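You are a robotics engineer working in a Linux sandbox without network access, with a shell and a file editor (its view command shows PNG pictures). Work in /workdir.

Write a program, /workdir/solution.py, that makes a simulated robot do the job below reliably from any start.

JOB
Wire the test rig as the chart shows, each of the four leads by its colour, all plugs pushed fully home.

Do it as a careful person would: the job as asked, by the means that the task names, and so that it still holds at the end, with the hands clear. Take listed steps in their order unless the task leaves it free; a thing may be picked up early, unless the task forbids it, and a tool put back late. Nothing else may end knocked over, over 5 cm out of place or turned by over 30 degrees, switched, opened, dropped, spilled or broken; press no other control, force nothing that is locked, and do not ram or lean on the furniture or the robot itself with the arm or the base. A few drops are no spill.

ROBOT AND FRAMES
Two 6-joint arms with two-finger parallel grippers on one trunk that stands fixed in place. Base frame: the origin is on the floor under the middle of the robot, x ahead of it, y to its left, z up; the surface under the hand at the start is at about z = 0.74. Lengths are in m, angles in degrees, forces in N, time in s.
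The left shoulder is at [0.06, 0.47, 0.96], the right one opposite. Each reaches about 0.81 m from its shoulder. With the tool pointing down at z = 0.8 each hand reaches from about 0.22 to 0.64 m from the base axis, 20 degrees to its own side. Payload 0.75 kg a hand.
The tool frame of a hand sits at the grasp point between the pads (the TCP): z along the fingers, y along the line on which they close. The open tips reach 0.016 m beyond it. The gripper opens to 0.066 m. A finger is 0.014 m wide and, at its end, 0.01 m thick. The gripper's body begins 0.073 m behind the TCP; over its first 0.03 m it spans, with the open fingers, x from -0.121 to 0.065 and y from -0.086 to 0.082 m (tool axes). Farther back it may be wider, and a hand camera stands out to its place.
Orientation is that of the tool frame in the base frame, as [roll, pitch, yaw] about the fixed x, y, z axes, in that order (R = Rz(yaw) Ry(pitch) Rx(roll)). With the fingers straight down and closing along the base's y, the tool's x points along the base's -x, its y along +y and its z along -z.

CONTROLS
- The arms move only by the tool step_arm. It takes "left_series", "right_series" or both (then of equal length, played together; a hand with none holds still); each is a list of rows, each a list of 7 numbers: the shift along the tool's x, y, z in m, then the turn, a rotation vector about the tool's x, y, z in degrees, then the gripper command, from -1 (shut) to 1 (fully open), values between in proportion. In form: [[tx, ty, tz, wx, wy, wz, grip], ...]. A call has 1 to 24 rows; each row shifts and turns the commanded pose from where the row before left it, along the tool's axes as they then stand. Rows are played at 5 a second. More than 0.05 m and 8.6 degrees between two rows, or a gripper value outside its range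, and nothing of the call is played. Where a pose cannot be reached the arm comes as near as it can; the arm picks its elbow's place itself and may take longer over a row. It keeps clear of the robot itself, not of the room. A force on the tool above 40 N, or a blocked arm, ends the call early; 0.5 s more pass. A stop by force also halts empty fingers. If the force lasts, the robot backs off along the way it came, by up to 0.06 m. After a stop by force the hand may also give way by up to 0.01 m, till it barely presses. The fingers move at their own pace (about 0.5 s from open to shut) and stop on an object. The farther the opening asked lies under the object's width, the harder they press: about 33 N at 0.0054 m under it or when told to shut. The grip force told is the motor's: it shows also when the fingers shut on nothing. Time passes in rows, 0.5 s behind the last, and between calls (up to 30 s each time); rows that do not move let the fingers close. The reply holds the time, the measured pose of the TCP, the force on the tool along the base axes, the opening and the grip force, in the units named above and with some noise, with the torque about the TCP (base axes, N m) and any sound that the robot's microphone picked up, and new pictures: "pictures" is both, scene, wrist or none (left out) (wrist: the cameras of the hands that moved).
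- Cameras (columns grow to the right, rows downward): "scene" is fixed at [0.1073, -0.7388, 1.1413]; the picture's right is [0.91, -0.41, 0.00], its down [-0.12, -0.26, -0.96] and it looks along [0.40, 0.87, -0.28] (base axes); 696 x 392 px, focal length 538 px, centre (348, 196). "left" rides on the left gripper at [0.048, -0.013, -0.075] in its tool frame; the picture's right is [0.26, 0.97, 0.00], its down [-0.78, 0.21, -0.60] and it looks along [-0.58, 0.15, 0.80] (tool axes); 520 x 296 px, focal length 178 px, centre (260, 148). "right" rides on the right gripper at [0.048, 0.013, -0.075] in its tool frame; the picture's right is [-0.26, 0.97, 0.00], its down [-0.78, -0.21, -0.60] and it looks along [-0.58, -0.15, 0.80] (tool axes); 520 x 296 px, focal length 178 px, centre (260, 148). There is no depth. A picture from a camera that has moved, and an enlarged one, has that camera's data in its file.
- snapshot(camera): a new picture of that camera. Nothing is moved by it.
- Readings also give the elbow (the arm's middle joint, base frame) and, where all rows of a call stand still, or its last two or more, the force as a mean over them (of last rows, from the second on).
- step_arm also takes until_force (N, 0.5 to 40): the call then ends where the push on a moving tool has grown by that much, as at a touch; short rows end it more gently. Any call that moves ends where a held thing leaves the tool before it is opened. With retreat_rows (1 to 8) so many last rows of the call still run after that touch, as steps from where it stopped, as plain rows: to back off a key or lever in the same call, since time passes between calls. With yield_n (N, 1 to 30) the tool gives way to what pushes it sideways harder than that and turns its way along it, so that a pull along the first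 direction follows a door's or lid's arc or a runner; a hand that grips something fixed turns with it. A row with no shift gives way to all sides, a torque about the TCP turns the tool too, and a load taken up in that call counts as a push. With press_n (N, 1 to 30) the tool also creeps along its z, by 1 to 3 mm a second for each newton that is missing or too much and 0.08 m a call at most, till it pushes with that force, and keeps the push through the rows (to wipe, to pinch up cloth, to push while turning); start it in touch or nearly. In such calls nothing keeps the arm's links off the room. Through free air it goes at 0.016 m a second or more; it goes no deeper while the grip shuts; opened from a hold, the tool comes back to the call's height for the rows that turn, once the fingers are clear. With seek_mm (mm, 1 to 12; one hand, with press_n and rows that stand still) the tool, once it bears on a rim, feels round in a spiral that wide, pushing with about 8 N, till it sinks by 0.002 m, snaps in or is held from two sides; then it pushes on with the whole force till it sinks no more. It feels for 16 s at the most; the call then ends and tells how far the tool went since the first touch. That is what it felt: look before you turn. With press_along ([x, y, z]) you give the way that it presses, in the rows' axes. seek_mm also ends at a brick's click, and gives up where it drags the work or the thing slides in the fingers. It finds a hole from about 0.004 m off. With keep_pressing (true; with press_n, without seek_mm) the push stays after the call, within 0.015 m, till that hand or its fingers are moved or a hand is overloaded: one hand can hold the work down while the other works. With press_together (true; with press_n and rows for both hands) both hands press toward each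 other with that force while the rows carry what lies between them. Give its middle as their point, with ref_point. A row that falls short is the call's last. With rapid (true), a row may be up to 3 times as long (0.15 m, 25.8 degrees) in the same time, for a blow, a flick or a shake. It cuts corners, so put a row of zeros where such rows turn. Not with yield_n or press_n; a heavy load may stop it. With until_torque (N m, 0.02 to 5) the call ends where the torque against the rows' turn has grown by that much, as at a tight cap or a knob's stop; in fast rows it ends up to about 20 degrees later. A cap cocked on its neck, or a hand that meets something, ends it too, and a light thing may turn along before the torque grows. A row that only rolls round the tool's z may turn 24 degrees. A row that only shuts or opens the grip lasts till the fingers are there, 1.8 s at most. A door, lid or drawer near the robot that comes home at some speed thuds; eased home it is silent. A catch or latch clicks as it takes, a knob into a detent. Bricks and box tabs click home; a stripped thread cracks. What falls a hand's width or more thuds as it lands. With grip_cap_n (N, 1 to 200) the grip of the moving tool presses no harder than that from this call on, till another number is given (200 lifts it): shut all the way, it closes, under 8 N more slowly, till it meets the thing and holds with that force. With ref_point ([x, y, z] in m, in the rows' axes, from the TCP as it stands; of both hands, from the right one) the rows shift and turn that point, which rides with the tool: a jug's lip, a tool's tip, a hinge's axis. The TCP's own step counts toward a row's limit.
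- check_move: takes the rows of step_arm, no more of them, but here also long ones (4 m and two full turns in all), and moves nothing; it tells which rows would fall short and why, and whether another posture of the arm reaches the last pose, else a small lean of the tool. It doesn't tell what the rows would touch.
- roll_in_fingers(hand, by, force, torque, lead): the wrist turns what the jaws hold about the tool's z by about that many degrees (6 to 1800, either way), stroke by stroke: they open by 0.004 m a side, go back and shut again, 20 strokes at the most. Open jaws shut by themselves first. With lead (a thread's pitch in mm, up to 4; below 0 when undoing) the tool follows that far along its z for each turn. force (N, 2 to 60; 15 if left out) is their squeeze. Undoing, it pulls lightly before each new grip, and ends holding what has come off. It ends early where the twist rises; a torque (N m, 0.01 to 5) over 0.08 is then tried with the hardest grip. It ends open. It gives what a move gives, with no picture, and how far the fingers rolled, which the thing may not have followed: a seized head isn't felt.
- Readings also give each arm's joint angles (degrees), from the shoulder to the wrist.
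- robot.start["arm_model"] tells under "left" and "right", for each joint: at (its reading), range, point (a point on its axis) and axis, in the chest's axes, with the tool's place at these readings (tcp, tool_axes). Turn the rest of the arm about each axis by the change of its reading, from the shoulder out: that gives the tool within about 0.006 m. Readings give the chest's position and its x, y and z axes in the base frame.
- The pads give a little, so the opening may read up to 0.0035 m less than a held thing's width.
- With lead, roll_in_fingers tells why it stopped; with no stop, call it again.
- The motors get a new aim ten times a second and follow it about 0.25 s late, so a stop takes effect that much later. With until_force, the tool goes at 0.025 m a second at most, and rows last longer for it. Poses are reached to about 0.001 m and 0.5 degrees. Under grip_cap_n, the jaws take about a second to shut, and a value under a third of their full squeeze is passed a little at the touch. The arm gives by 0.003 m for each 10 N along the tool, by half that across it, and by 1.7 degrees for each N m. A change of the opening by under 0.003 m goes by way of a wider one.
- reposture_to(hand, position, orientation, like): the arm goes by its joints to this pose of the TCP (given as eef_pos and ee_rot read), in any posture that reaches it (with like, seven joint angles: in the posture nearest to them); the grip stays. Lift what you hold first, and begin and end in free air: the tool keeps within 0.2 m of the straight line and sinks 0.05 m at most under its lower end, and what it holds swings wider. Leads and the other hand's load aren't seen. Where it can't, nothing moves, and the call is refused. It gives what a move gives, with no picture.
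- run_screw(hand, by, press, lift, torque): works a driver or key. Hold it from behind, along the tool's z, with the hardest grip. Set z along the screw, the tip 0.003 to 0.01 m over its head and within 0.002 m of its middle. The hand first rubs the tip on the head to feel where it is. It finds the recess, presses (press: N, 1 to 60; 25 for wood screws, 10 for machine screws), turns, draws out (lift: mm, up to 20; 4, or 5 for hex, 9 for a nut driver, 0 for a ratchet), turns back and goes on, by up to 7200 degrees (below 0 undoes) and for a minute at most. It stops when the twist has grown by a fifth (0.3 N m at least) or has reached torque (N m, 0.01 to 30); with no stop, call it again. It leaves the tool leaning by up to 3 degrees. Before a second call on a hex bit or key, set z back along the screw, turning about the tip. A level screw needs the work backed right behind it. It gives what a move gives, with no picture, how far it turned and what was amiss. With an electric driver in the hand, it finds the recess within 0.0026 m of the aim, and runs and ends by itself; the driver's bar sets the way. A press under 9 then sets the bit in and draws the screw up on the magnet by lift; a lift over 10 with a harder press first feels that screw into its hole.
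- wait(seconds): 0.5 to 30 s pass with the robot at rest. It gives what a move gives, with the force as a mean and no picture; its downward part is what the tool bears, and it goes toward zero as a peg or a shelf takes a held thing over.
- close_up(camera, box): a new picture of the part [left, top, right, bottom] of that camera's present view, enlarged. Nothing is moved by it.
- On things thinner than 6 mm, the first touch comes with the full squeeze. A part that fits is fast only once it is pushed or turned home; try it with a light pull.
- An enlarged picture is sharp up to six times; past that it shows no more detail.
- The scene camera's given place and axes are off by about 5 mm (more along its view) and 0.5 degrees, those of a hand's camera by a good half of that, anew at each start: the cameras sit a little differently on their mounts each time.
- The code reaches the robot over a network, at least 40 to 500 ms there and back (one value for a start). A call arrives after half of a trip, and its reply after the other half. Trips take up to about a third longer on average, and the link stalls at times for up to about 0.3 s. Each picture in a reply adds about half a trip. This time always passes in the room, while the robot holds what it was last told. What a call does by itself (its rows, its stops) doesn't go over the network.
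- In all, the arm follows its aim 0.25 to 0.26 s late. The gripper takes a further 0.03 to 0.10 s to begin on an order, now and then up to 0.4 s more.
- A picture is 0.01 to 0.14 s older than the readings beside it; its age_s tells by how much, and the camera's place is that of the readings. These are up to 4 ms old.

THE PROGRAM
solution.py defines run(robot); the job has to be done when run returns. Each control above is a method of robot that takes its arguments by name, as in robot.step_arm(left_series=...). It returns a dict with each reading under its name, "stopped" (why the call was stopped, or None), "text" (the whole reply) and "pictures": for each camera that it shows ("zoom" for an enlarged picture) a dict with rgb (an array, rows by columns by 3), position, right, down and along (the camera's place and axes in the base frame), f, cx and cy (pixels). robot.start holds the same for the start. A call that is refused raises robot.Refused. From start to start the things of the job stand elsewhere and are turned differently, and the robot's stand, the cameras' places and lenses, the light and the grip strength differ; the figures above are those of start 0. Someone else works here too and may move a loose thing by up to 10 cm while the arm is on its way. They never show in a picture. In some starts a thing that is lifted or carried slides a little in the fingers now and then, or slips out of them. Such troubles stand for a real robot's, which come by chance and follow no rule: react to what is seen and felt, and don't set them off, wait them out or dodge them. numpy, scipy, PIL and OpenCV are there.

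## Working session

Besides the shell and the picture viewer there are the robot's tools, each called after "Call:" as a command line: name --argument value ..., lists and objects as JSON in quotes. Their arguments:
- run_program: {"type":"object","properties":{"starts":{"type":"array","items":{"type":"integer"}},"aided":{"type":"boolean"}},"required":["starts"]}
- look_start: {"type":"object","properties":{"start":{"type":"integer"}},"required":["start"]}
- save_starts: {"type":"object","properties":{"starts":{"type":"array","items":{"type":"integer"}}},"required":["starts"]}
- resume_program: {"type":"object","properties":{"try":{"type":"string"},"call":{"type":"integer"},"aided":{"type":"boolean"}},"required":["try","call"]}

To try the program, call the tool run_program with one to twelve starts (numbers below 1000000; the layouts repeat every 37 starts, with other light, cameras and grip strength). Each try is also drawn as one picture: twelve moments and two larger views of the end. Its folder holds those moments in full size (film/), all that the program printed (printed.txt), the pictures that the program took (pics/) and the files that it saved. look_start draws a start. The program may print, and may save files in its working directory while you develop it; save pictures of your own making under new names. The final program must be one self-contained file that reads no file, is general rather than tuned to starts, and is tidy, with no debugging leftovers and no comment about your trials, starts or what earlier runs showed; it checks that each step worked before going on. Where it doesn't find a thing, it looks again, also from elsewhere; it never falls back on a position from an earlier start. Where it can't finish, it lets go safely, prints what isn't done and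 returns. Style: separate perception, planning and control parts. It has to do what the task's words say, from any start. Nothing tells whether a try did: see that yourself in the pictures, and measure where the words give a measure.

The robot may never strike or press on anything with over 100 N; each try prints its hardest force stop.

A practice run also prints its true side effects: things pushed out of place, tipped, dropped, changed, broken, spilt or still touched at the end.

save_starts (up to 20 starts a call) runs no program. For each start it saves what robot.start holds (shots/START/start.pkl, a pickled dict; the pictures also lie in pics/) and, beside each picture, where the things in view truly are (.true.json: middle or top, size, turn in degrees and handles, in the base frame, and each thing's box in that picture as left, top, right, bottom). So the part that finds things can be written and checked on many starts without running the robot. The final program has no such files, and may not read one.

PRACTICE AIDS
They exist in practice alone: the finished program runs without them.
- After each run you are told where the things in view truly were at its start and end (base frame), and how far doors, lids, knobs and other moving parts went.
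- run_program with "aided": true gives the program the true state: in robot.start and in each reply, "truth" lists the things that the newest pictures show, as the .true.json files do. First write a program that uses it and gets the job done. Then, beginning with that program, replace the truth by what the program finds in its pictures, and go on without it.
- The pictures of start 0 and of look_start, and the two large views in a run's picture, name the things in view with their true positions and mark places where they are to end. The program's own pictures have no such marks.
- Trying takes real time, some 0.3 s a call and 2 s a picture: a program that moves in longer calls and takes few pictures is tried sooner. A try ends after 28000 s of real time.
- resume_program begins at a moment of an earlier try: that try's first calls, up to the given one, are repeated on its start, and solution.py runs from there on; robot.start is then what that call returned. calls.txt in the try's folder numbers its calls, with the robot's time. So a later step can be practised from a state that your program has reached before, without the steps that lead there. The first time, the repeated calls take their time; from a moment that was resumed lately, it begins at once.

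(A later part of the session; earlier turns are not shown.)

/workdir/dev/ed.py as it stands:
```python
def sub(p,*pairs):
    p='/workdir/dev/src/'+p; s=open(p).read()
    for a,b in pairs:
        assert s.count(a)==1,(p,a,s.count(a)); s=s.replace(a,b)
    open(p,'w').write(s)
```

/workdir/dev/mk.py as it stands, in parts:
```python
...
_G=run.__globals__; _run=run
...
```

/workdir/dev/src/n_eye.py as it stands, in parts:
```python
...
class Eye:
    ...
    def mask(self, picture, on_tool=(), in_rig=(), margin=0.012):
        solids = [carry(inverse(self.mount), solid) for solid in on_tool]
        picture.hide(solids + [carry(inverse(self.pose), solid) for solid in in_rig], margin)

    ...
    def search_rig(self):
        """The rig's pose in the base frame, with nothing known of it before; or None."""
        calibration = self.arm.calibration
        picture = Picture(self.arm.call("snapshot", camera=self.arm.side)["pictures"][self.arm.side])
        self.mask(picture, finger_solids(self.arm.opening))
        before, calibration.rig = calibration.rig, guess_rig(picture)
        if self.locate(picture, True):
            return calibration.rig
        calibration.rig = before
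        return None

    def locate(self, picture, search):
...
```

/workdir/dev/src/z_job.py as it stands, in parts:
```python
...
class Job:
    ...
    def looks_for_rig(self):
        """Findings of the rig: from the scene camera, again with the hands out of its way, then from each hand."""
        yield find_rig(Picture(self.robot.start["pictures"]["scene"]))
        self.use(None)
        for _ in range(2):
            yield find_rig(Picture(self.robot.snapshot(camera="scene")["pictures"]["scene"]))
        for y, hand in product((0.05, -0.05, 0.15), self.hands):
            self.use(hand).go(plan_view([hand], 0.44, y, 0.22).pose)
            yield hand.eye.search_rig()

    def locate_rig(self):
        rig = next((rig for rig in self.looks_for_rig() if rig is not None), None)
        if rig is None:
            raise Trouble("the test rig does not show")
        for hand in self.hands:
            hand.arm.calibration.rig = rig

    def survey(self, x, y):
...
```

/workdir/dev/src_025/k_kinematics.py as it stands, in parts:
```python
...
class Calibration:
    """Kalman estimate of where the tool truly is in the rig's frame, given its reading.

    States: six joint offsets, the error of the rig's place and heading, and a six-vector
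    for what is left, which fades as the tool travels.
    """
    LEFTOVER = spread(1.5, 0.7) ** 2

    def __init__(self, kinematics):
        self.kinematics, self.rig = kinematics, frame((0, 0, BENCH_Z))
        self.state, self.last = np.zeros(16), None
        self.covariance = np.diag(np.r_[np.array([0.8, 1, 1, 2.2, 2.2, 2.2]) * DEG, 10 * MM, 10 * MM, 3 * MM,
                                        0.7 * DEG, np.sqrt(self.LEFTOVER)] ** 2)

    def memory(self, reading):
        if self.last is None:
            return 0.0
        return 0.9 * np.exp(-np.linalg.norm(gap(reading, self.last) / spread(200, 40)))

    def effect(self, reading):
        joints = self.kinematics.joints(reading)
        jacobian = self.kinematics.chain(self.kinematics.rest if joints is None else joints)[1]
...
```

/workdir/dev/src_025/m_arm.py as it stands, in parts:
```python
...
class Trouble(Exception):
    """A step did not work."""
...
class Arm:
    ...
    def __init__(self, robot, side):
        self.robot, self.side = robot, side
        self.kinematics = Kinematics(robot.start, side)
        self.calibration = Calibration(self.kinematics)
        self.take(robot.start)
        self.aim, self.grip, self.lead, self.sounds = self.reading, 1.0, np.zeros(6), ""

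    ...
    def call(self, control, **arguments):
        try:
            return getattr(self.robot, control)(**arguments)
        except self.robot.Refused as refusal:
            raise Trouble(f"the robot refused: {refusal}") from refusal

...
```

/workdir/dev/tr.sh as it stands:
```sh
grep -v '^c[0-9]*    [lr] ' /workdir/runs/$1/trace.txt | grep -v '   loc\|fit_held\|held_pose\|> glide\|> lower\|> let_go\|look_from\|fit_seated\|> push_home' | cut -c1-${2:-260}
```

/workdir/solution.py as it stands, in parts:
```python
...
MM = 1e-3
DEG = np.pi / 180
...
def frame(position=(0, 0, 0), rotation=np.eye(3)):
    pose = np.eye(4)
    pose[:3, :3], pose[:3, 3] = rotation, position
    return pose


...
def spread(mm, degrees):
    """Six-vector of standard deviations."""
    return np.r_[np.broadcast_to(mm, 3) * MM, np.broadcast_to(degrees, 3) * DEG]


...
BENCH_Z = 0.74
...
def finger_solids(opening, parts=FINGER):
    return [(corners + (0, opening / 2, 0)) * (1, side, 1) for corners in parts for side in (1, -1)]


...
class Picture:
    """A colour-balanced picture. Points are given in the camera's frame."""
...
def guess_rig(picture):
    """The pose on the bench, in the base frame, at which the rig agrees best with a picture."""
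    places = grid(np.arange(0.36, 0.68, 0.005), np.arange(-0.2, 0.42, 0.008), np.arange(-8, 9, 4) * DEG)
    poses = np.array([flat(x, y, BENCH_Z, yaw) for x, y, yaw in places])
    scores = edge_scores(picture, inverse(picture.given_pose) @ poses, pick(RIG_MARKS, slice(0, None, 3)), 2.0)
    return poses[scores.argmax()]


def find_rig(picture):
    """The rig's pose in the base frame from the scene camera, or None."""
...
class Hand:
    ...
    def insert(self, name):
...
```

Call:
run_program --starts '[27,31,32,2]'

```text
start 27: the program ran to its end; ended at 25 s after 15 calls; force stops 0; side effects: none; picture: runs/026_start27/film.png
truly, at the start (base frame, m): red test lead middle [0.353, 0.33, 0.743]; red banana plug middle [0.467, 0.322, 0.745], turned -110.0 degrees; red banana plug middle [0.444, 0.262, 0.745], turned -110.0 degrees; black test lead middle [0.414, 0.277, 0.743]; black banana plug middle [0.528, 0.274, 0.745], turned -108.0 degrees; black banana plug middle [0.508, 0.213, 0.745], turned -108.0 degrees; white test lead middle [0.355, 0.179, 0.742]; white wide plug middle [0.463, 0.154, 0.744], turned -120.0 degrees; white narrow plug middle [0.431, 0.099, 0.743], turned -120.0 degrees; orange test lead middle [0.377, -0.108, 0.742]; orange wide plug middle [0.479, -0.062, 0.744], turned -82.0 degrees; orange narrow plug middle [0.487, -0.126, 0.743], turned -82.0 degrees; black contact bar middle [0.485, 0.54, 0.751], turned -90.0 degrees; yellow torch module middle [0.55, 0.54, 0.751], turned -90.0 degrees; green charger board middle [0.485, 0.61, 0.755], turned -90.0 degrees; blue charge display middle [0.55, 0.6, 0.75], turned -90.0 degrees
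truly, at the end (base frame, m): red test lead middle [0.353, 0.33, 0.743]; red banana plug middle [0.467, 0.322, 0.745], turned -110.0 degrees; red banana plug middle [0.444, 0.262, 0.745], turned -110.0 degrees; black test lead middle [0.414, 0.277, 0.743]; black banana plug middle [0.528, 0.274, 0.745], turned -108.0 degrees; black banana plug middle [0.508, 0.213, 0.745], turned -108.0 degrees; white test lead middle [0.355, 0.179, 0.742]; white wide plug middle [0.463, 0.154, 0.744], turned -120.0 degrees; white narrow plug middle [0.431, 0.099, 0.743], turned -120.0 degrees; orange test lead middle [0.377, -0.108, 0.742]; orange wide plug middle [0.479, -0.062, 0.744], turned -82.0 degrees; orange narrow plug middle [0.487, -0.126, 0.743], turned -82.0 degrees; pocketed screen frame middle [0.471, -0.428, 0.754], turned -90.0 degrees; small mid-frame middle [0.471, -0.336, 0.754], turned -90.0 degrees; blue back cover middle [0.621, -0.428, 0.755], turned -90.0 degrees; yellow-banded battery middle [0.617, -0.336, 0.753], turned -90.0 degrees
scene [0.5 0.2] 0.4 hand [0.6 0.2] -4.0 calls 6
[np.True_, False] 8

start 31: the program ran to its end; ended at 28 s after 16 calls; force stops 0; side effects: none; picture: runs/026_start31/film.png
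truly, at the start (base frame, m): red test lead middle [0.319, 0.226, 0.743]; red banana plug middle [0.429, 0.196, 0.745], turned -122.0 degrees; red banana plug middle [0.396, 0.142, 0.745], turned -122.0 degrees; black test lead middle [0.272, -0.06, 0.743]; black banana plug middle [0.337, 0.034, 0.745], turned -51.0 degrees; black banana plug middle [0.377, -0.015, 0.745], turned -51.0 degrees; white test lead middle [0.302, -0.148, 0.742]; white wide plug middle [0.38, -0.07, 0.744], turned -62.0 degrees; white narrow plug middle [0.41, -0.126, 0.743], turned -62.0 degrees; orange test lead middle [0.211, -0.244, 0.742]; orange wide plug middle [0.314, -0.201, 0.744], turned -84.0 degrees; orange narrow plug middle [0.32, -0.265, 0.743], turned -84.0 degrees; black contact bar middle [0.385, 0.39, 0.751], turned -90.0 degrees; yellow torch module middle [0.45, 0.39, 0.751], turned -90.0 degrees; wiring chart middle [0.719, -0.043, 0.873], turned -89.0 degrees; green charger board middle [0.385, 0.46, 0.755], turned -90.0 degrees
truly, at the end (base frame, m): red test lead middle [0.319, 0.226, 0.743]; red banana plug middle [0.429, 0.196, 0.745], turned -122.0 degrees; red banana plug middle [0.396, 0.142, 0.745], turned -122.0 degrees; black test lead middle [0.272, -0.06, 0.743]; black banana plug middle [0.337, 0.034, 0.745], turned -51.0 degrees; black banana plug middle [0.377, -0.015, 0.745], turned -51.0 degrees; white test lead middle [0.302, -0.148, 0.742]; white wide plug middle [0.38, -0.07, 0.744], turned -62.0 degrees; white narrow plug middle [0.41, -0.126, 0.743], turned -62.0 degrees; orange test lead middle [0.211, -0.244, 0.742]; orange wide plug middle [0.314, -0.201, 0.744], turned -84.0 degrees; orange narrow plug middle [0.32, -0.265,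 0.743], turned -84.0 degrees; black contact bar middle [0.385, 0.39, 0.751], turned -90.0 degrees; blue charge display middle [0.45, 0.45, 0.75], turned -90.0 degrees; yellow torch module middle [0.45, 0.39, 0.751], turned -90.0 degrees; red button cap middle [0.45, 0.505, 0.751], turned -90.0 degrees
scene [0.5 0. ] 0.0 hand [ 0.4 -0. ] -4.0 calls 6
[np.True_, np.True_] 8

start 32: the program ran to its end; ended at 26 s after 15 calls; force stops 0; side effects: none; picture: runs/026_start32/film.png
truly, at the start (base frame, m): red test lead middle [0.322, 0.31, 0.743]; red banana plug middle [0.42, 0.368, 0.745], turned -76.0 degrees; red banana plug middle [0.436, 0.305, 0.745], turned -76.0 degrees; black test lead middle [0.367, 0.167, 0.743]; black banana plug middle [0.464, 0.217, 0.745], turned -78.0 degrees; black banana plug middle [0.486, 0.161, 0.745], turned -82.0 degrees; white test lead middle [0.347, 0.037, 0.742]; white wide plug middle [0.428, 0.093, 0.744], turned -77.0 degrees; white narrow plug middle [0.465, 0.048, 0.743], turned -76.0 degrees; orange test lead middle [0.394, -0.116, 0.742]; orange wide plug middle [0.47, -0.035, 0.744], turned -60.0 degrees; orange narrow plug middle [0.502, -0.091, 0.743], turned -60.0 degrees; small mid-frame middle [0.471, -0.286, 0.754], turned -90.0 degrees; yellow-banded battery middle [0.617, -0.286, 0.753], turned -90.0 degrees; pocketed screen frame middle [0.471, -0.378, 0.754], turned -90.0 degrees; green charger board middle [0.485, 0.66, 0.755], turned -90.0 degrees
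truly, at the end (base frame, m): red test lead middle [0.322, 0.31, 0.743]; red banana plug middle [0.42, 0.368, 0.745], turned -76.0 degrees; red banana plug middle [0.436, 0.305, 0.745], turned -76.0 degrees; black test lead middle [0.367, 0.167, 0.743]; black banana plug middle [0.464, 0.217, 0.745], turned -78.0 degrees; black banana plug middle [0.486, 0.161, 0.745], turned -82.0 degrees; white test lead middle [0.347, 0.037, 0.742]; white wide plug middle [0.428, 0.093, 0.744], turned -77.0 degrees; white narrow plug middle [0.465, 0.048, 0.743], turned -76.0 degrees; orange test lead middle [0.394, -0.116, 0.742]; orange wide plug middle [0.47, -0.035, 0.744], turned -60.0 degrees; orange narrow plug middle [0.502, -0.091, 0.743], turned -60.0 degrees; pocketed screen frame middle [0.471, -0.378, 0.754], turned -90.0 degrees; small mid-frame middle [0.471, -0.286, 0.754], turned -90.0 degrees; blue back cover middle [0.621, -0.378, 0.755], turned -90.0 degrees; yellow-banded battery middle [0.617, -0.286, 0.753], turned -90.0 degrees
scene [0.6 0.2] -0.6 hand [0.6 0.2] 0.0 calls 6
[np.True_, False] 8

start 2: the program ran to its end; ended at 27 s after 16 calls; force stops 0; side effects: none; picture: runs/026_start2/film.png
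truly, at the start (base frame, m): red test lead middle [0.287, 0.12, 0.743]; red banana plug middle [0.383, 0.176, 0.745], turned -77.0 degrees; red banana plug middle [0.405, 0.112, 0.745], turned -83.0 degrees; black test lead middle [0.303, 0.143, 0.746]; black banana plug middle [0.398, 0.151, 0.745], turned 106.0 degrees; black banana plug middle [0.405, 0.091, 0.746], turned 59.0 degrees; white test lead middle [0.306, 0.024, 0.742]; white wide plug middle [0.414, 0.009, 0.744], turned -111.0 degrees; white narrow plug middle [0.389, -0.049, 0.743], turned -114.0 degrees; orange test lead middle [0.278, -0.2, 0.742]; orange wide plug middle [0.344, -0.11, 0.744], turned -53.0 degrees; orange narrow plug middle [0.382, -0.162, 0.743], turned -53.0 degrees; small mid-frame middle [0.421, -0.386, 0.754], turned -90.0 degrees; black contact bar middle [0.435, 0.49, 0.751], turned -90.0 degrees; yellow torch module middle [0.5, 0.49, 0.751], turned -90.0 degrees; yellow-banded battery middle [0.567, -0.386, 0.753], turned -90.0 degrees
truly, at the end (base frame, m): red test lead middle [0.287, 0.12, 0.743]; red banana plug middle [0.383, 0.176, 0.745], turned -77.0 degrees; red banana plug middle [0.405, 0.112, 0.745], turned -83.0 degrees; black test lead middle [0.303, 0.143, 0.746]; black banana plug middle [0.398, 0.151, 0.745], turned 106.0 degrees; black banana plug middle [0.405, 0.091, 0.746], turned 59.0 degrees; white test lead middle [0.306, 0.024, 0.742]; white wide plug middle [0.414, 0.009, 0.744], turned -111.0 degrees; white narrow plug middle [0.389, -0.049, 0.743], turned -114.0 degrees; orange test lead middle [0.278, -0.2, 0.742]; orange wide plug middle [0.344, -0.11, 0.744], turned -53.0 degrees; orange narrow plug middle [0.382, -0.162, 0.743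], turned -53.0 degrees; black contact bar middle [0.435, 0.49, 0.751], turned -90.0 degrees; green charger board middle [0.435, 0.56, 0.755], turned -90.0 degrees; yellow torch module middle [0.5, 0.49, 0.751], turned -90.0 degrees; blue charge display middle [0.5, 0.55, 0.75], turned -90.0 degrees
scene [0.5 0.1] -0.1 hand [0.5 0.1] 4.0 calls 6
[np.True_, np.True_] 8
```

```bash
cd /workdir/dev; cat > /tmp/e3.py <<'EOF'
import sys; sys.path.insert(0,'/workdir/dev')
from ed import sub
sub('k_kinematics.py',
('''    for what is left, which fades as the tool travels.
    """
    LEFTOVER = spread(1.5, 0.7) ** 2

    def __init__(self, kinematics):
        self.kinematics, self.rig = kinematics, frame((0, 0, BENCH_Z))
        self.state, self.last = np.zeros(16), None
        self.covariance = np.diag(np.r_[np.array([0.8, 1, 1, 2.2, 2.2, 2.2]) * DEG, 10 * MM, 10 * MM, 3 * MM,
                                        0.7 * DEG, np.sqrt(self.LEFTOVER)] ** 2)
''','''    for what is left, which fades as the tool travels. A `rough` rig pose is trusted less.
    """
    LEFTOVER = spread(1.5, 0.7) ** 2

    def __init__(self, kinematics, rig, rough=False):
        self.kinematics, self.rig = kinematics, rig
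        self.state, self.last = np.zeros(16), None
        offsets = np.array([0.8, 1, 1, 2.2, 2.2, 2.2]) * DEG
        place, yaw = (20 * MM, 4 * DEG) if rough else (10 * MM, 0.7 * DEG)
        self.covariance = np.diag(np.r_[offsets, place, place, 3 * MM, yaw, np.sqrt(self.LEFTOVER)] ** 2)
'''))
sub('m_arm.py',("self.calibration = Calibration(self.kinematics)","self.calibration = Calibration(self.kinematics, frame((0, 0, BENCH_Z)))"))
sub('n_eye.py',
('''        calibration = self.arm.calibration
        picture = Picture(self.arm.call("snapshot", camera=self.arm.side)["pictures"][self.arm.side])
        self.mask(picture, finger_solids(self.arm.opening))
        before, calibration.rig = calibration.rig, guess_rig(picture)
        if self.locate(picture, True):
            return calibration.rig
        calibration.rig = before
        return None
''','''        arm, before = self.arm, self.arm.calibration
        picture = Picture(arm.call("snapshot", camera=arm.side)["pictures"][arm.side])
        self.mask(picture, finger_solids(arm.opening))
        rig = guess_rig(picture)
        arm.calibration = Calibration(arm.kinematics, rig, rough=True)
        found = self.locate(picture, True)
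        arm.calibration = before
        return rig if found else None
'''))
sub('z_job.py',
('''        """Findings of the rig: from the scene camera, again with the hands out of its way, then from each hand."""
        yield find_rig(Picture(self.robot.start["pictures"]["scene"]))
''','''        """The rig by the scene camera, again with the hands out of its way, then roughly by each hand's camera."""
        yield find_rig(Picture(self.robot.start["pictures"]["scene"])), False
'''),
('''["pictures"]["scene"]))
        for y, hand''','''["pictures"]["scene"])), False
        for y, hand'''),
("yield hand.eye.search_rig()","yield hand.eye.search_rig(), True"),
('''        rig = next((rig for rig in self.looks_for_rig() if rig is not None), None)
        if rig is None:
            raise Trouble("the test rig does not show")
        for hand in self.hands:
            hand.arm.calibration.rig = rig
''','''        for rig, rough in self.looks_for_rig():
            if rig is not None:
                for hand in self.hands:
                    hand.arm.calibration = Calibration(hand.arm.kinematics, rig, rough)
                return
        raise Trouble("the test rig does not show")
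'''))
EOF
python /tmp/e3.py; python mk.py; cat >> ../solution.py <<'EOF'

_G['find_rig']=lambda p: None
EOF
```

```text
(no output)
```

Call:
run_program --starts '[27,31,2]'

```text
start 27: the program ran to its end; ended at 828 s after 691 calls; force stops 1, the hardest at 40 N; side effects: none; picture: runs/027_start27/film.png
truly, at the start (base frame, m): red test lead middle [0.353, 0.33, 0.743]; red banana plug middle [0.467, 0.322, 0.745], turned -110.0 degrees; red banana plug middle [0.444, 0.262, 0.745], turned -110.0 degrees; black test lead middle [0.414, 0.277, 0.743]; black banana plug middle [0.528, 0.274, 0.745], turned -108.0 degrees; black banana plug middle [0.508, 0.213, 0.745], turned -108.0 degrees; white test lead middle [0.355, 0.179, 0.742]; white wide plug middle [0.463, 0.154, 0.744], turned -120.0 degrees; white narrow plug middle [0.431, 0.099, 0.743], turned -120.0 degrees; orange test lead middle [0.377, -0.108, 0.742]; orange wide plug middle [0.479, -0.062, 0.744], turned -82.0 degrees; orange narrow plug middle [0.487, -0.126, 0.743], turned -82.0 degrees; black contact bar middle [0.485, 0.54, 0.751], turned -90.0 degrees; yellow torch module middle [0.55, 0.54, 0.751], turned -90.0 degrees; green charger board middle [0.485, 0.61, 0.755], turned -90.0 degrees; blue charge display middle [0.55, 0.6, 0.75], turned -90.0 degrees
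truly, at the end (base frame, m): red test lead middle [0.439, 0.267, 0.761]; red banana plug middle [0.544, 0.325, 0.78], turned -90.0 degrees; red banana plug middle [0.544, 0.204, 0.78], turned -90.0 degrees; black test lead middle [0.439, 0.224, 0.762]; black banana plug middle [0.544, 0.285, 0.78], turned -90.0 degrees; black banana plug middle [0.544, 0.164, 0.78], turned -90.0 degrees; white test lead middle [0.419, 0.111, 0.754]; white wide plug middle [0.542, 0.12, 0.78], turned -90.0 degrees; white narrow plug middle [0.477, 0.014, 0.746], turned -130.0 degrees; orange test lead middle [0.44, -0.062, 0.762]; orange wide plug middle [0.543, -0.006, 0.78], turned -90.0 degrees; orange narrow plug middle [0.542, -0.115, 0.78], turned -90.0 degrees; pocketed screen frame middle [0.471, -0.428, 0.754], turned -90.0 degrees; small mid-frame middle [0.471, -0.336, 0.754], turned -90.0 degrees; black contact bar middle [0.485, 0.54, 0.751], turned -90.0 degrees; blue back cover middle [0.621, -0.428, 0.755], turned -90.0 degrees
PHONE PORT: the plug is not where it was seen
METER IN: the plug does not show in the fingers
METER IN: the plug has slid too far in the fingers
METER IN: the plug has slid too far in the fingers
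DC SUPPLY +: the plug is not in the fingers
METER IN: the left arm was stopped: stopped in row 10 (left hand): the held thing left the tool; the commanded pose is now the measured one
METER IN: the plug has slid too far in the fingers
METER IN: the plug has slid too far in the fingers
METER IN: the plug has slid too far in the fingers
METER IN: the plug has slid too far in the fingers
METER IN: the plug has slid too far in the fingers
METER IN: the left arm was stopped: stopped in row 11 (left hand): the held thing left the tool; the commanded pose is now the measured one
Not done: METER IN

start 31: the program ran to its end; ended at 518 s after 430 calls; force stops 0; side effects: none; picture: runs/027_start31/film.png
truly, at the start (base frame, m): red test lead middle [0.319, 0.226, 0.743]; red banana plug middle [0.429, 0.196, 0.745], turned -122.0 degrees; red banana plug middle [0.396, 0.142, 0.745], turned -122.0 degrees; black test lead middle [0.272, -0.06, 0.743]; black banana plug middle [0.337, 0.034, 0.745], turned -51.0 degrees; black banana plug middle [0.377, -0.015, 0.745], turned -51.0 degrees; white test lead middle [0.302, -0.148, 0.742]; white wide plug middle [0.38, -0.07, 0.744], turned -62.0 degrees; white narrow plug middle [0.41, -0.126, 0.743], turned -62.0 degrees; orange test lead middle [0.211, -0.244, 0.742]; orange wide plug middle [0.314, -0.201, 0.744], turned -84.0 degrees; orange narrow plug middle [0.32, -0.265, 0.743], turned -84.0 degrees; black contact bar middle [0.385, 0.39, 0.751], turned -90.0 degrees; yellow torch module middle [0.45, 0.39, 0.751], turned -90.0 degrees; wiring chart middle [0.719, -0.043, 0.873], turned -89.0 degrees; green charger board middle [0.385, 0.46, 0.755], turned -90.0 degrees
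truly, at the end (base frame, m): red test lead middle [0.339, 0.116, 0.762]; red banana plug middle [0.444, 0.175, 0.78], turned -90.0 degrees; red banana plug middle [0.444, 0.054, 0.78], turned -90.0 degrees; black test lead middle [0.339, 0.072, 0.761]; black banana plug middle [0.444, 0.135, 0.78], turned -90.0 degrees; black banana plug middle [0.444, 0.014, 0.78], turned -90.0 degrees; white test lead middle [0.339, -0.074, 0.762]; white wide plug middle [0.442, -0.03, 0.78], turned -90.0 degrees; white narrow plug middle [0.442, -0.116, 0.78], turned -90.0 degrees; orange test lead middle [0.34, -0.211, 0.763]; orange wide plug middle [0.442, -0.156, 0.781], turned -90.0 degrees; orange narrow plug middle [0.442, -0.265, 0.78], turned -90.0 degrees; small mid-frame middle [0.371, -0.486, 0.754], turned -90.0 degrees; green charger board middle [0.385, 0.46, 0.755], turned -90.0 degrees; black contact bar middle [0.385, 0.39, 0.751], turned -90.0 degrees; blue charge display middle [0.45, 0.45, 0.75], turned -90.0 degrees
All eight plugs are home.

start 2: the program ran to its end; ended at 474 s after 399 calls; force stops 0; side effects: none; picture: runs/027_start2/film.png
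truly, at the start (base frame, m): red test lead middle [0.287, 0.12, 0.743]; red banana plug middle [0.383, 0.176, 0.745], turned -77.0 degrees; red banana plug middle [0.405, 0.112, 0.745], turned -83.0 degrees; black test lead middle [0.303, 0.143, 0.746]; black banana plug middle [0.398, 0.151, 0.745], turned 106.0 degrees; black banana plug middle [0.405, 0.091, 0.746], turned 59.0 degrees; white test lead middle [0.306, 0.024, 0.742]; white wide plug middle [0.414, 0.009, 0.744], turned -111.0 degrees; white narrow plug middle [0.389, -0.049, 0.743], turned -114.0 degrees; orange test lead middle [0.278, -0.2, 0.742]; orange wide plug middle [0.344, -0.11, 0.744], turned -53.0 degrees; orange narrow plug middle [0.382, -0.162, 0.743], turned -53.0 degrees; small mid-frame middle [0.421, -0.386, 0.754], turned -90.0 degrees; black contact bar middle [0.435, 0.49, 0.751], turned -90.0 degrees; yellow torch module middle [0.5, 0.49, 0.751], turned -90.0 degrees; yellow-banded battery middle [0.567, -0.386, 0.753], turned -90.0 degrees
truly, at the end (base frame, m): red test lead middle [0.389, 0.216, 0.761]; red banana plug middle [0.494, 0.275, 0.78], turned -90.0 degrees; red banana plug middle [0.494, 0.154, 0.78], turned -90.0 degrees; black test lead middle [0.401, 0.174, 0.767]; black banana plug middle [0.494, 0.235, 0.78], turned 90.0 degrees; black banana plug middle [0.494, 0.114, 0.78], turned 90.0 degrees; white test lead middle [0.389, 0.028, 0.761]; white wide plug middle [0.493, 0.07, 0.78], turned -90.0 degrees; white narrow plug middle [0.492, -0.016, 0.78], turned -90.0 degrees; orange test lead middle [0.39, -0.111, 0.761]; orange wide plug middle [0.492, -0.056, 0.779], turned -90.0 degrees; orange narrow plug middle [0.492, -0.165, 0.78], turned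 -90.0 degrees; black contact bar middle [0.435, 0.49, 0.751], turned -90.0 degrees; small mid-frame middle [0.421, -0.386, 0.754], turned -90.0 degrees; pocketed screen frame middle [0.421, -0.478, 0.754], turned -90.0 degrees; yellow torch module middle [0.5, 0.49, 0.751], turned -90.0 degrees
DC SUPPLY -: the fingers came down on something
DC SUPPLY +: the fingers came down on something
All eight plugs are home.
```

```bash
cd /workdir; sh dev/tr.sh 027_start27 230 | grep -v 'loose_plugs\|= plan_relay\|= plan_drag' | head -150
```

```text
c0 mount left True [ 48.5 -10.9 -70.1]
c0 mount right True [ 47.4  12.  -73.9]
c15 = choose_move -> [on(-54.7,-284.6,3.3 y7 p0.1 r-0) s0.99 room20/20, PHONE PORT, False]
c15 = plan -> grasp right lean25 back19 ease11
c19 !! look_closer the plug is not where it was seen
c23 = choose_move -> [ow(-64.3,-220.8,3.9 y8 p0.1 r0) s0.98 room20/20, METER OUT, False]
c23 = plan -> grasp right lean40 back19 ease8
c26 = look_closer -> ow(-62.7,-221.2,3.5 y7 p0.4 r-1) s0.96 room20/20
c26 = plan -> grasp right lean40 back19 ease9
c26 > pick right ow(-62.7,-221.2,3.5 y7 p0.4 r-1) s0.96 room20/20 (-19.0,0.0,12.7 y180 p40.0 r180)
c42 > insert right METER OUT
c63 = push_home -> True
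c68 = choose_move -> [wn(-111.4,-67.2,3.3 y-30 p0.0 r-0) s0.99 room20/20, METER IN, False]
c68 = plan -> grasp left lean25 back19 ease4
c72 = look_closer -> wn(-112.2,-67.8,3.5 y-30 p-0.0 r-1) s1.00 room20/20
c72 = plan -> grasp left lean25 back19 ease6
c72 > pick left wn(-112.2,-67.8,3.5 y-30 p-0.0 r-1) s1.00 room20/20 (-19.0,0.0,14.1 y180 p25.0 r180)
c85 > insert left METER IN
c107 = push_home -> False
c107 > draw_back left METER IN
c111 !! insert the plug does not show in the fingers
c111 > draw_back left METER IN
c112 > lay_down left (-70.0,-126.0,3.3 y0 p-0.0 r0)
c125 = choose_move -> [ww(-70.7,-4.3,4.0 y27 p0.1 r0) s0.98 room20/20, DC SUPPLY USB, False]
c125 = plan -> grasp left lean25 back19 ease12
c128 = look_closer -> ww(-70.7,-3.4,4.1 y28 p-0.1 r0) s1.00 room20/20
c128 = plan -> grasp left lean25 back19 ease12
c128 > pick left ww(-70.7,-3.4,4.1 y28 p-0.1 r0) s1.00 room20/20 (-19.0,0.0,13.4 y180 p25.0 r180)
c141 > insert left DC SUPPLY USB
c160 = push_home -> True
c165 = choose_move -> [bb(-37.5,49.8,4.7 y-18 p0.0 r-0) s1.00 room20/20, DC SUPPLY -, False]
c165 = plan -> grasp left lean20 back19 ease11
c168 = look_closer -> bb(-36.3,49.8,4.6 y-18 p0.2 r-1) s0.92 room2/20
c168 = plan -> grasp left lean20 back19 ease11
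c168 > pick left bb(-36.3,49.8,4.6 y-18 p0.2 r-1) s0.92 room2/20 (-19.0,0.0,12.8 y180 p20.0 r180)
c184 > insert left DC SUPPLY -
c205 = push_home -> True
c210 = choose_move -> [rb(-78.5,158.5,4.6 y-20 p0.1 r0) s1.00 room20/20, BOOT JIG +, False]
c210 = plan -> grasp left lean10 back19 ease10
c213 = look_closer -> rb(-78.5,157.8,4.8 y-20 p-0.0 r-2) s1.00 room2/20
c213 = plan -> grasp left lean10 back19 ease10
c213 > pick left rb(-78.5,157.8,4.8 y-20 p-0.0 r-2) s1.00 room2/20 (-19.0,0.0,12.3 y180 p10.0 r180)
c225 > insert left BOOT JIG +
c246 = push_home -> True
c252 = choose_move -> [on(-53.0,-289.1,3.3 y-20 p0.1 r-0) s0.99 room20/20, PHONE PORT, False]
c252 = plan -> grasp right lean25 back19 ease11
c256 = look_closer -> on(-52.7,-289.5,3.1 y-20 p0.6 r0) s1.00 room20/20
c256 = plan -> grasp right lean25 back19 ease12
c256 > pick right on(-52.7,-289.5,3.1 y-20 p0.6 r0) s1.00 room20/20 (-19.0,0.0,14.1 y180 p25.0 r180)
c267 > insert right PHONE PORT
c289 = push_home -> True
c294 = choose_move -> [wn(-67.3,-142.3,3.4 y-20 p-0.0 r1) s0.98 room20/12, METER IN, False]
c294 = plan -> grasp left lean40 back19 ease8
c298 = look_closer -> wn(-65.6,-149.1,3.5 y-29 p0.0 r1) s0.90 room20/20
c298 = plan -> grasp left lean35 back19 ease9
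c298 > pick left wn(-65.6,-149.1,3.5 y-29 p0.0 r1) s0.90 room20/20 (-19.0,0.0,13.8 y180 p35.0 r180)
c310 > insert left METER IN
c313 !! insert the plug has slid too far in the fingers
c313 > draw_back left METER IN
c314 > lay_down left (-70.0,-126.0,3.3 y0 p-0.0 r0)
c325 = choose_move -> [wn(-78.2,-147.8,3.3 y-36 p-0.0 r0) s1.00 room20/20, METER IN, False]
c325 = plan -> grasp left lean30 back19 ease8
c328 = look_closer -> wn(-78.2,-149.7,3.7 y-39 p-0.1 r-0) s0.97 room20/20
c328 = plan -> grasp left lean30 back19 ease8
c328 > pick left wn(-78.2,-149.7,3.7 y-39 p-0.1 r-0) s0.97 room20/20 (-19.0,0.0,14.0 y180 p30.0 r180)
c342 > insert left METER IN
c345 !! insert the plug has slid too far in the fingers
c345 > draw_back left METER IN
c346 > lay_down left (-70.0,-126.0,3.3 y0 p-0.0 r0)
c358 = choose_move -> [rb(-101.1,98.0,4.6 y-20 p0.1 r0) s0.92 room4/20, DC SUPPLY +, False]
c358 = plan -> grasp left lean10 back19 ease10
c361 = look_closer -> rb(-100.6,98.0,4.8 y-20 p-0.0 r-2) s0.91 room2/20 under-black
c361 = plan -> grasp left lean10 back19 ease10
c361 > pick left rb(-100.6,98.0,4.8 y-20 p-0.0 r-2) s0.91 room2/20 under-black (-19.0,0.0,12.3 y180 p10.0 r180)
c371 !! pick the plug is not in the fingers
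c377 = choose_move -> [bb(-19.0,113.6,4.6 y3 p0.2 r-0) s0.94 room20/20, BOOT JIG -, False]
c377 = plan -> grasp left lean25 back19 ease11
c380 = look_closer -> bb(-18.7,113.8,4.6 y3 p0.4 r-2) s0.96 room20/20
c380 = plan -> grasp left lean25 back19 ease11
c380 > pick left bb(-18.7,113.8,4.6 y3 p0.4 r-2) s0.96 room20/20 (-19.0,0.0,12.8 y180 p25.0 r180)
c395 > insert left BOOT JIG -
c417 = push_home -> True
c423 = choose_move -> [rb(-102.0,79.5,4.5 y-42 p0.1 r0) s0.94 room20/20, DC SUPPLY +, False]
c423 = plan -> grasp left lean10 back19 ease10
c426 = look_closer -> rb(-102.1,79.1,4.9 y-43 p-0.2 r-2) s0.90 room2/20
c426 = plan -> grasp left lean10 back19 ease10
c426 > pick left rb(-102.1,79.1,4.9 y-43 p-0.2 r-2) s0.90 room2/20 (-19.0,0.0,12.3 y180 p10.0 r180)
c439 > insert left DC SUPPLY +
c463 = push_home -> True
c468 = choose_move -> [wn(-77.4,-145.5,3.3 y-35 p0.1 r0) s0.99 room20/20, METER IN, False]
c468 = plan -> grasp left lean30 back19 ease8
c471 = look_closer -> wn(-77.3,-147.5,3.6 y-38 p0.0 r-0) s0.97 room20/20
c471 = plan -> grasp left lean30 back19 ease8
c471 > pick left wn(-77.3,-147.5,3.6 y-38 p0.0 r-0) s0.97 room20/20 (-19.0,0.0,14.0 y180 p30.0 r180)
c481 > insert left METER IN
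c482 !! insert the left arm was stopped: stopped in row 10 (left hand): the held thing left the tool; the commanded pose is now the measured one
c487 = choose_move -> [wn(-64.9,-156.5,3.3 y-37 p-0.0 r0) s1.00 room20/20, METER IN, False]
c487 = plan -> grasp left lean30 back19 ease8
c490 = look_closer -> wn(-64.6,-158.9,3.6 y-40 p-0.0 r-0) s0.97 room20/20
c490 = plan -> grasp left lean30 back19 ease9
c490 > pick left wn(-64.6,-158.9,3.6 y-40 p-0.0 r-0) s0.97 room20/20 (-19.0,0.0,14.0 y180 p30.0 r180)
c505 > insert left METER IN
c508 !! insert the plug has slid too far in the fingers
c508 > draw_back left METER IN
c509 > lay_down left (-70.0,-126.0,3.3 y0 p-0.0 r0)
c522 = choose_move -> [wn(-80.7,-143.6,3.4 y-36 p-0.0 r0) s0.99 room20/20, METER IN, False]
c522 = plan -> grasp left lean30 back19 ease8
c525 = look_closer -> wn(-80.5,-145.9,3.7 y-39 p-0.2 r-0) s0.97 room20/20
c525 = plan -> grasp left lean30 back19 ease9
c525 > pick left wn(-80.5,-145.9,3.7 y-39 p-0.2 r-0) s0.97 room20/20 (-19.0,0.0,14.0 y180 p30.0 r180)
c540 > insert left METER IN
c543 !! insert the plug has slid too far in the fingers
c543 > draw_back left METER IN
c544 > lay_down left (-70.0,-126.0,3.3 y0 p-0.0 r0)
c556 = choose_move -> [wn(-75.0,-143.4,3.3 y-33 p0.1 r0) s0.99 room20/20, METER IN, False]
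c556 = plan -> grasp left lean30 back19 ease8
c559 = look_closer -> wn(-73.9,-146.2,3.5 y-36 p0.0 r-0) s0.95 room20/20
c559 = plan -> grasp left lean30 back19 ease9
c559 > pick left wn(-73.9,-146.2,3.5 y-36 p0.0 r-0) s0.95 room20/20 (-19.0,0.0,14.0 y180 p30.0 r180)
c572 > insert left METER IN
c575 !! insert the plug has slid too far in the fingers
c575 > draw_back left METER IN
c576 > lay_down left (-70.0,-126.0,3.3 y0 p-0.0 r0)
c589 = choose_move -> [wn(-80.0,-144.8,3.3 y-36 p0.0 r0) s0.99 room20/20, METER IN, False]
c589 = plan -> grasp left lean30 back19 ease8
c592 = look_closer -> wn(-78.9,-147.5,3.6 y-38 p0.0 r-0) s0.95 room20/20
c592 = plan -> grasp left lean30 back19 ease9
c592 > pick left wn(-78.9,-147.5,3.6 y-38 p0.0 r-0) s0.95 room20/20 (-19.0,0.0,14.0 y180 p30.0 r180)
c608 > insert left METER IN
c611 !! insert the plug has slid too far in the fingers
c611 > draw_back left METER IN
c612 > lay_down left (-70.0,-126.0,3.3 y0 p-0.0 r0)
c624 = choose_move -> [wn(-79.6,-145.1,3.3 y-35 p0.1 r0) s0.98 room20/20, METER IN, False]
c624 = plan -> grasp left lean30 back19 ease8
c627 = look_closer -> wn(-79.5,-147.4,3.6 y-38 p-0.1 r-0) s0.97 room20/20
c627 = plan -> grasp left lean30 back19 ease9
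c627 > pick left wn(-79.5,-147.4,3.6 y-38 p-0.1 r-0) s0.97 room20/20 (-19.0,0.0,14.0 y180 p30.0 r180)
c640 > insert left METER IN
c643 !! insert the plug has slid too far in the fingers
c643 > draw_back left METER IN
c644 > lay_down left (-70.0,-126.0,3.3 y0 p-0.0 r0)
c657 = choose_move -> [wn(-75.6,-144.1,3.3 y-33 p0.1 r0) s1.00 room20/20, METER IN, False]
c657 = plan -> grasp left lean30 back19 ease8
c660 = look_closer -> wn(-74.8,-146.6,3.6 y-36 p0.0 r-0) s0.95 room20/20
c660 = plan -> grasp left lean30 back19 ease9
c660 > pick left wn(-74.8,-146.6,3.6 y-36 p0.0 r-0) s0.95 room20/20 (-19.0,0.0,14.0 y180 p30.0 r180)
c674 > insert left METER IN
c675 !! insert the left arm was stopped: stopped in row 11 (left hand): the held thing left the tool; the commanded pose is now the measured one
c677 > inspect .
c680 = gaps -> {'BOOT JIG +': 0.1, 'BOOT JIG -': -0.1}
```

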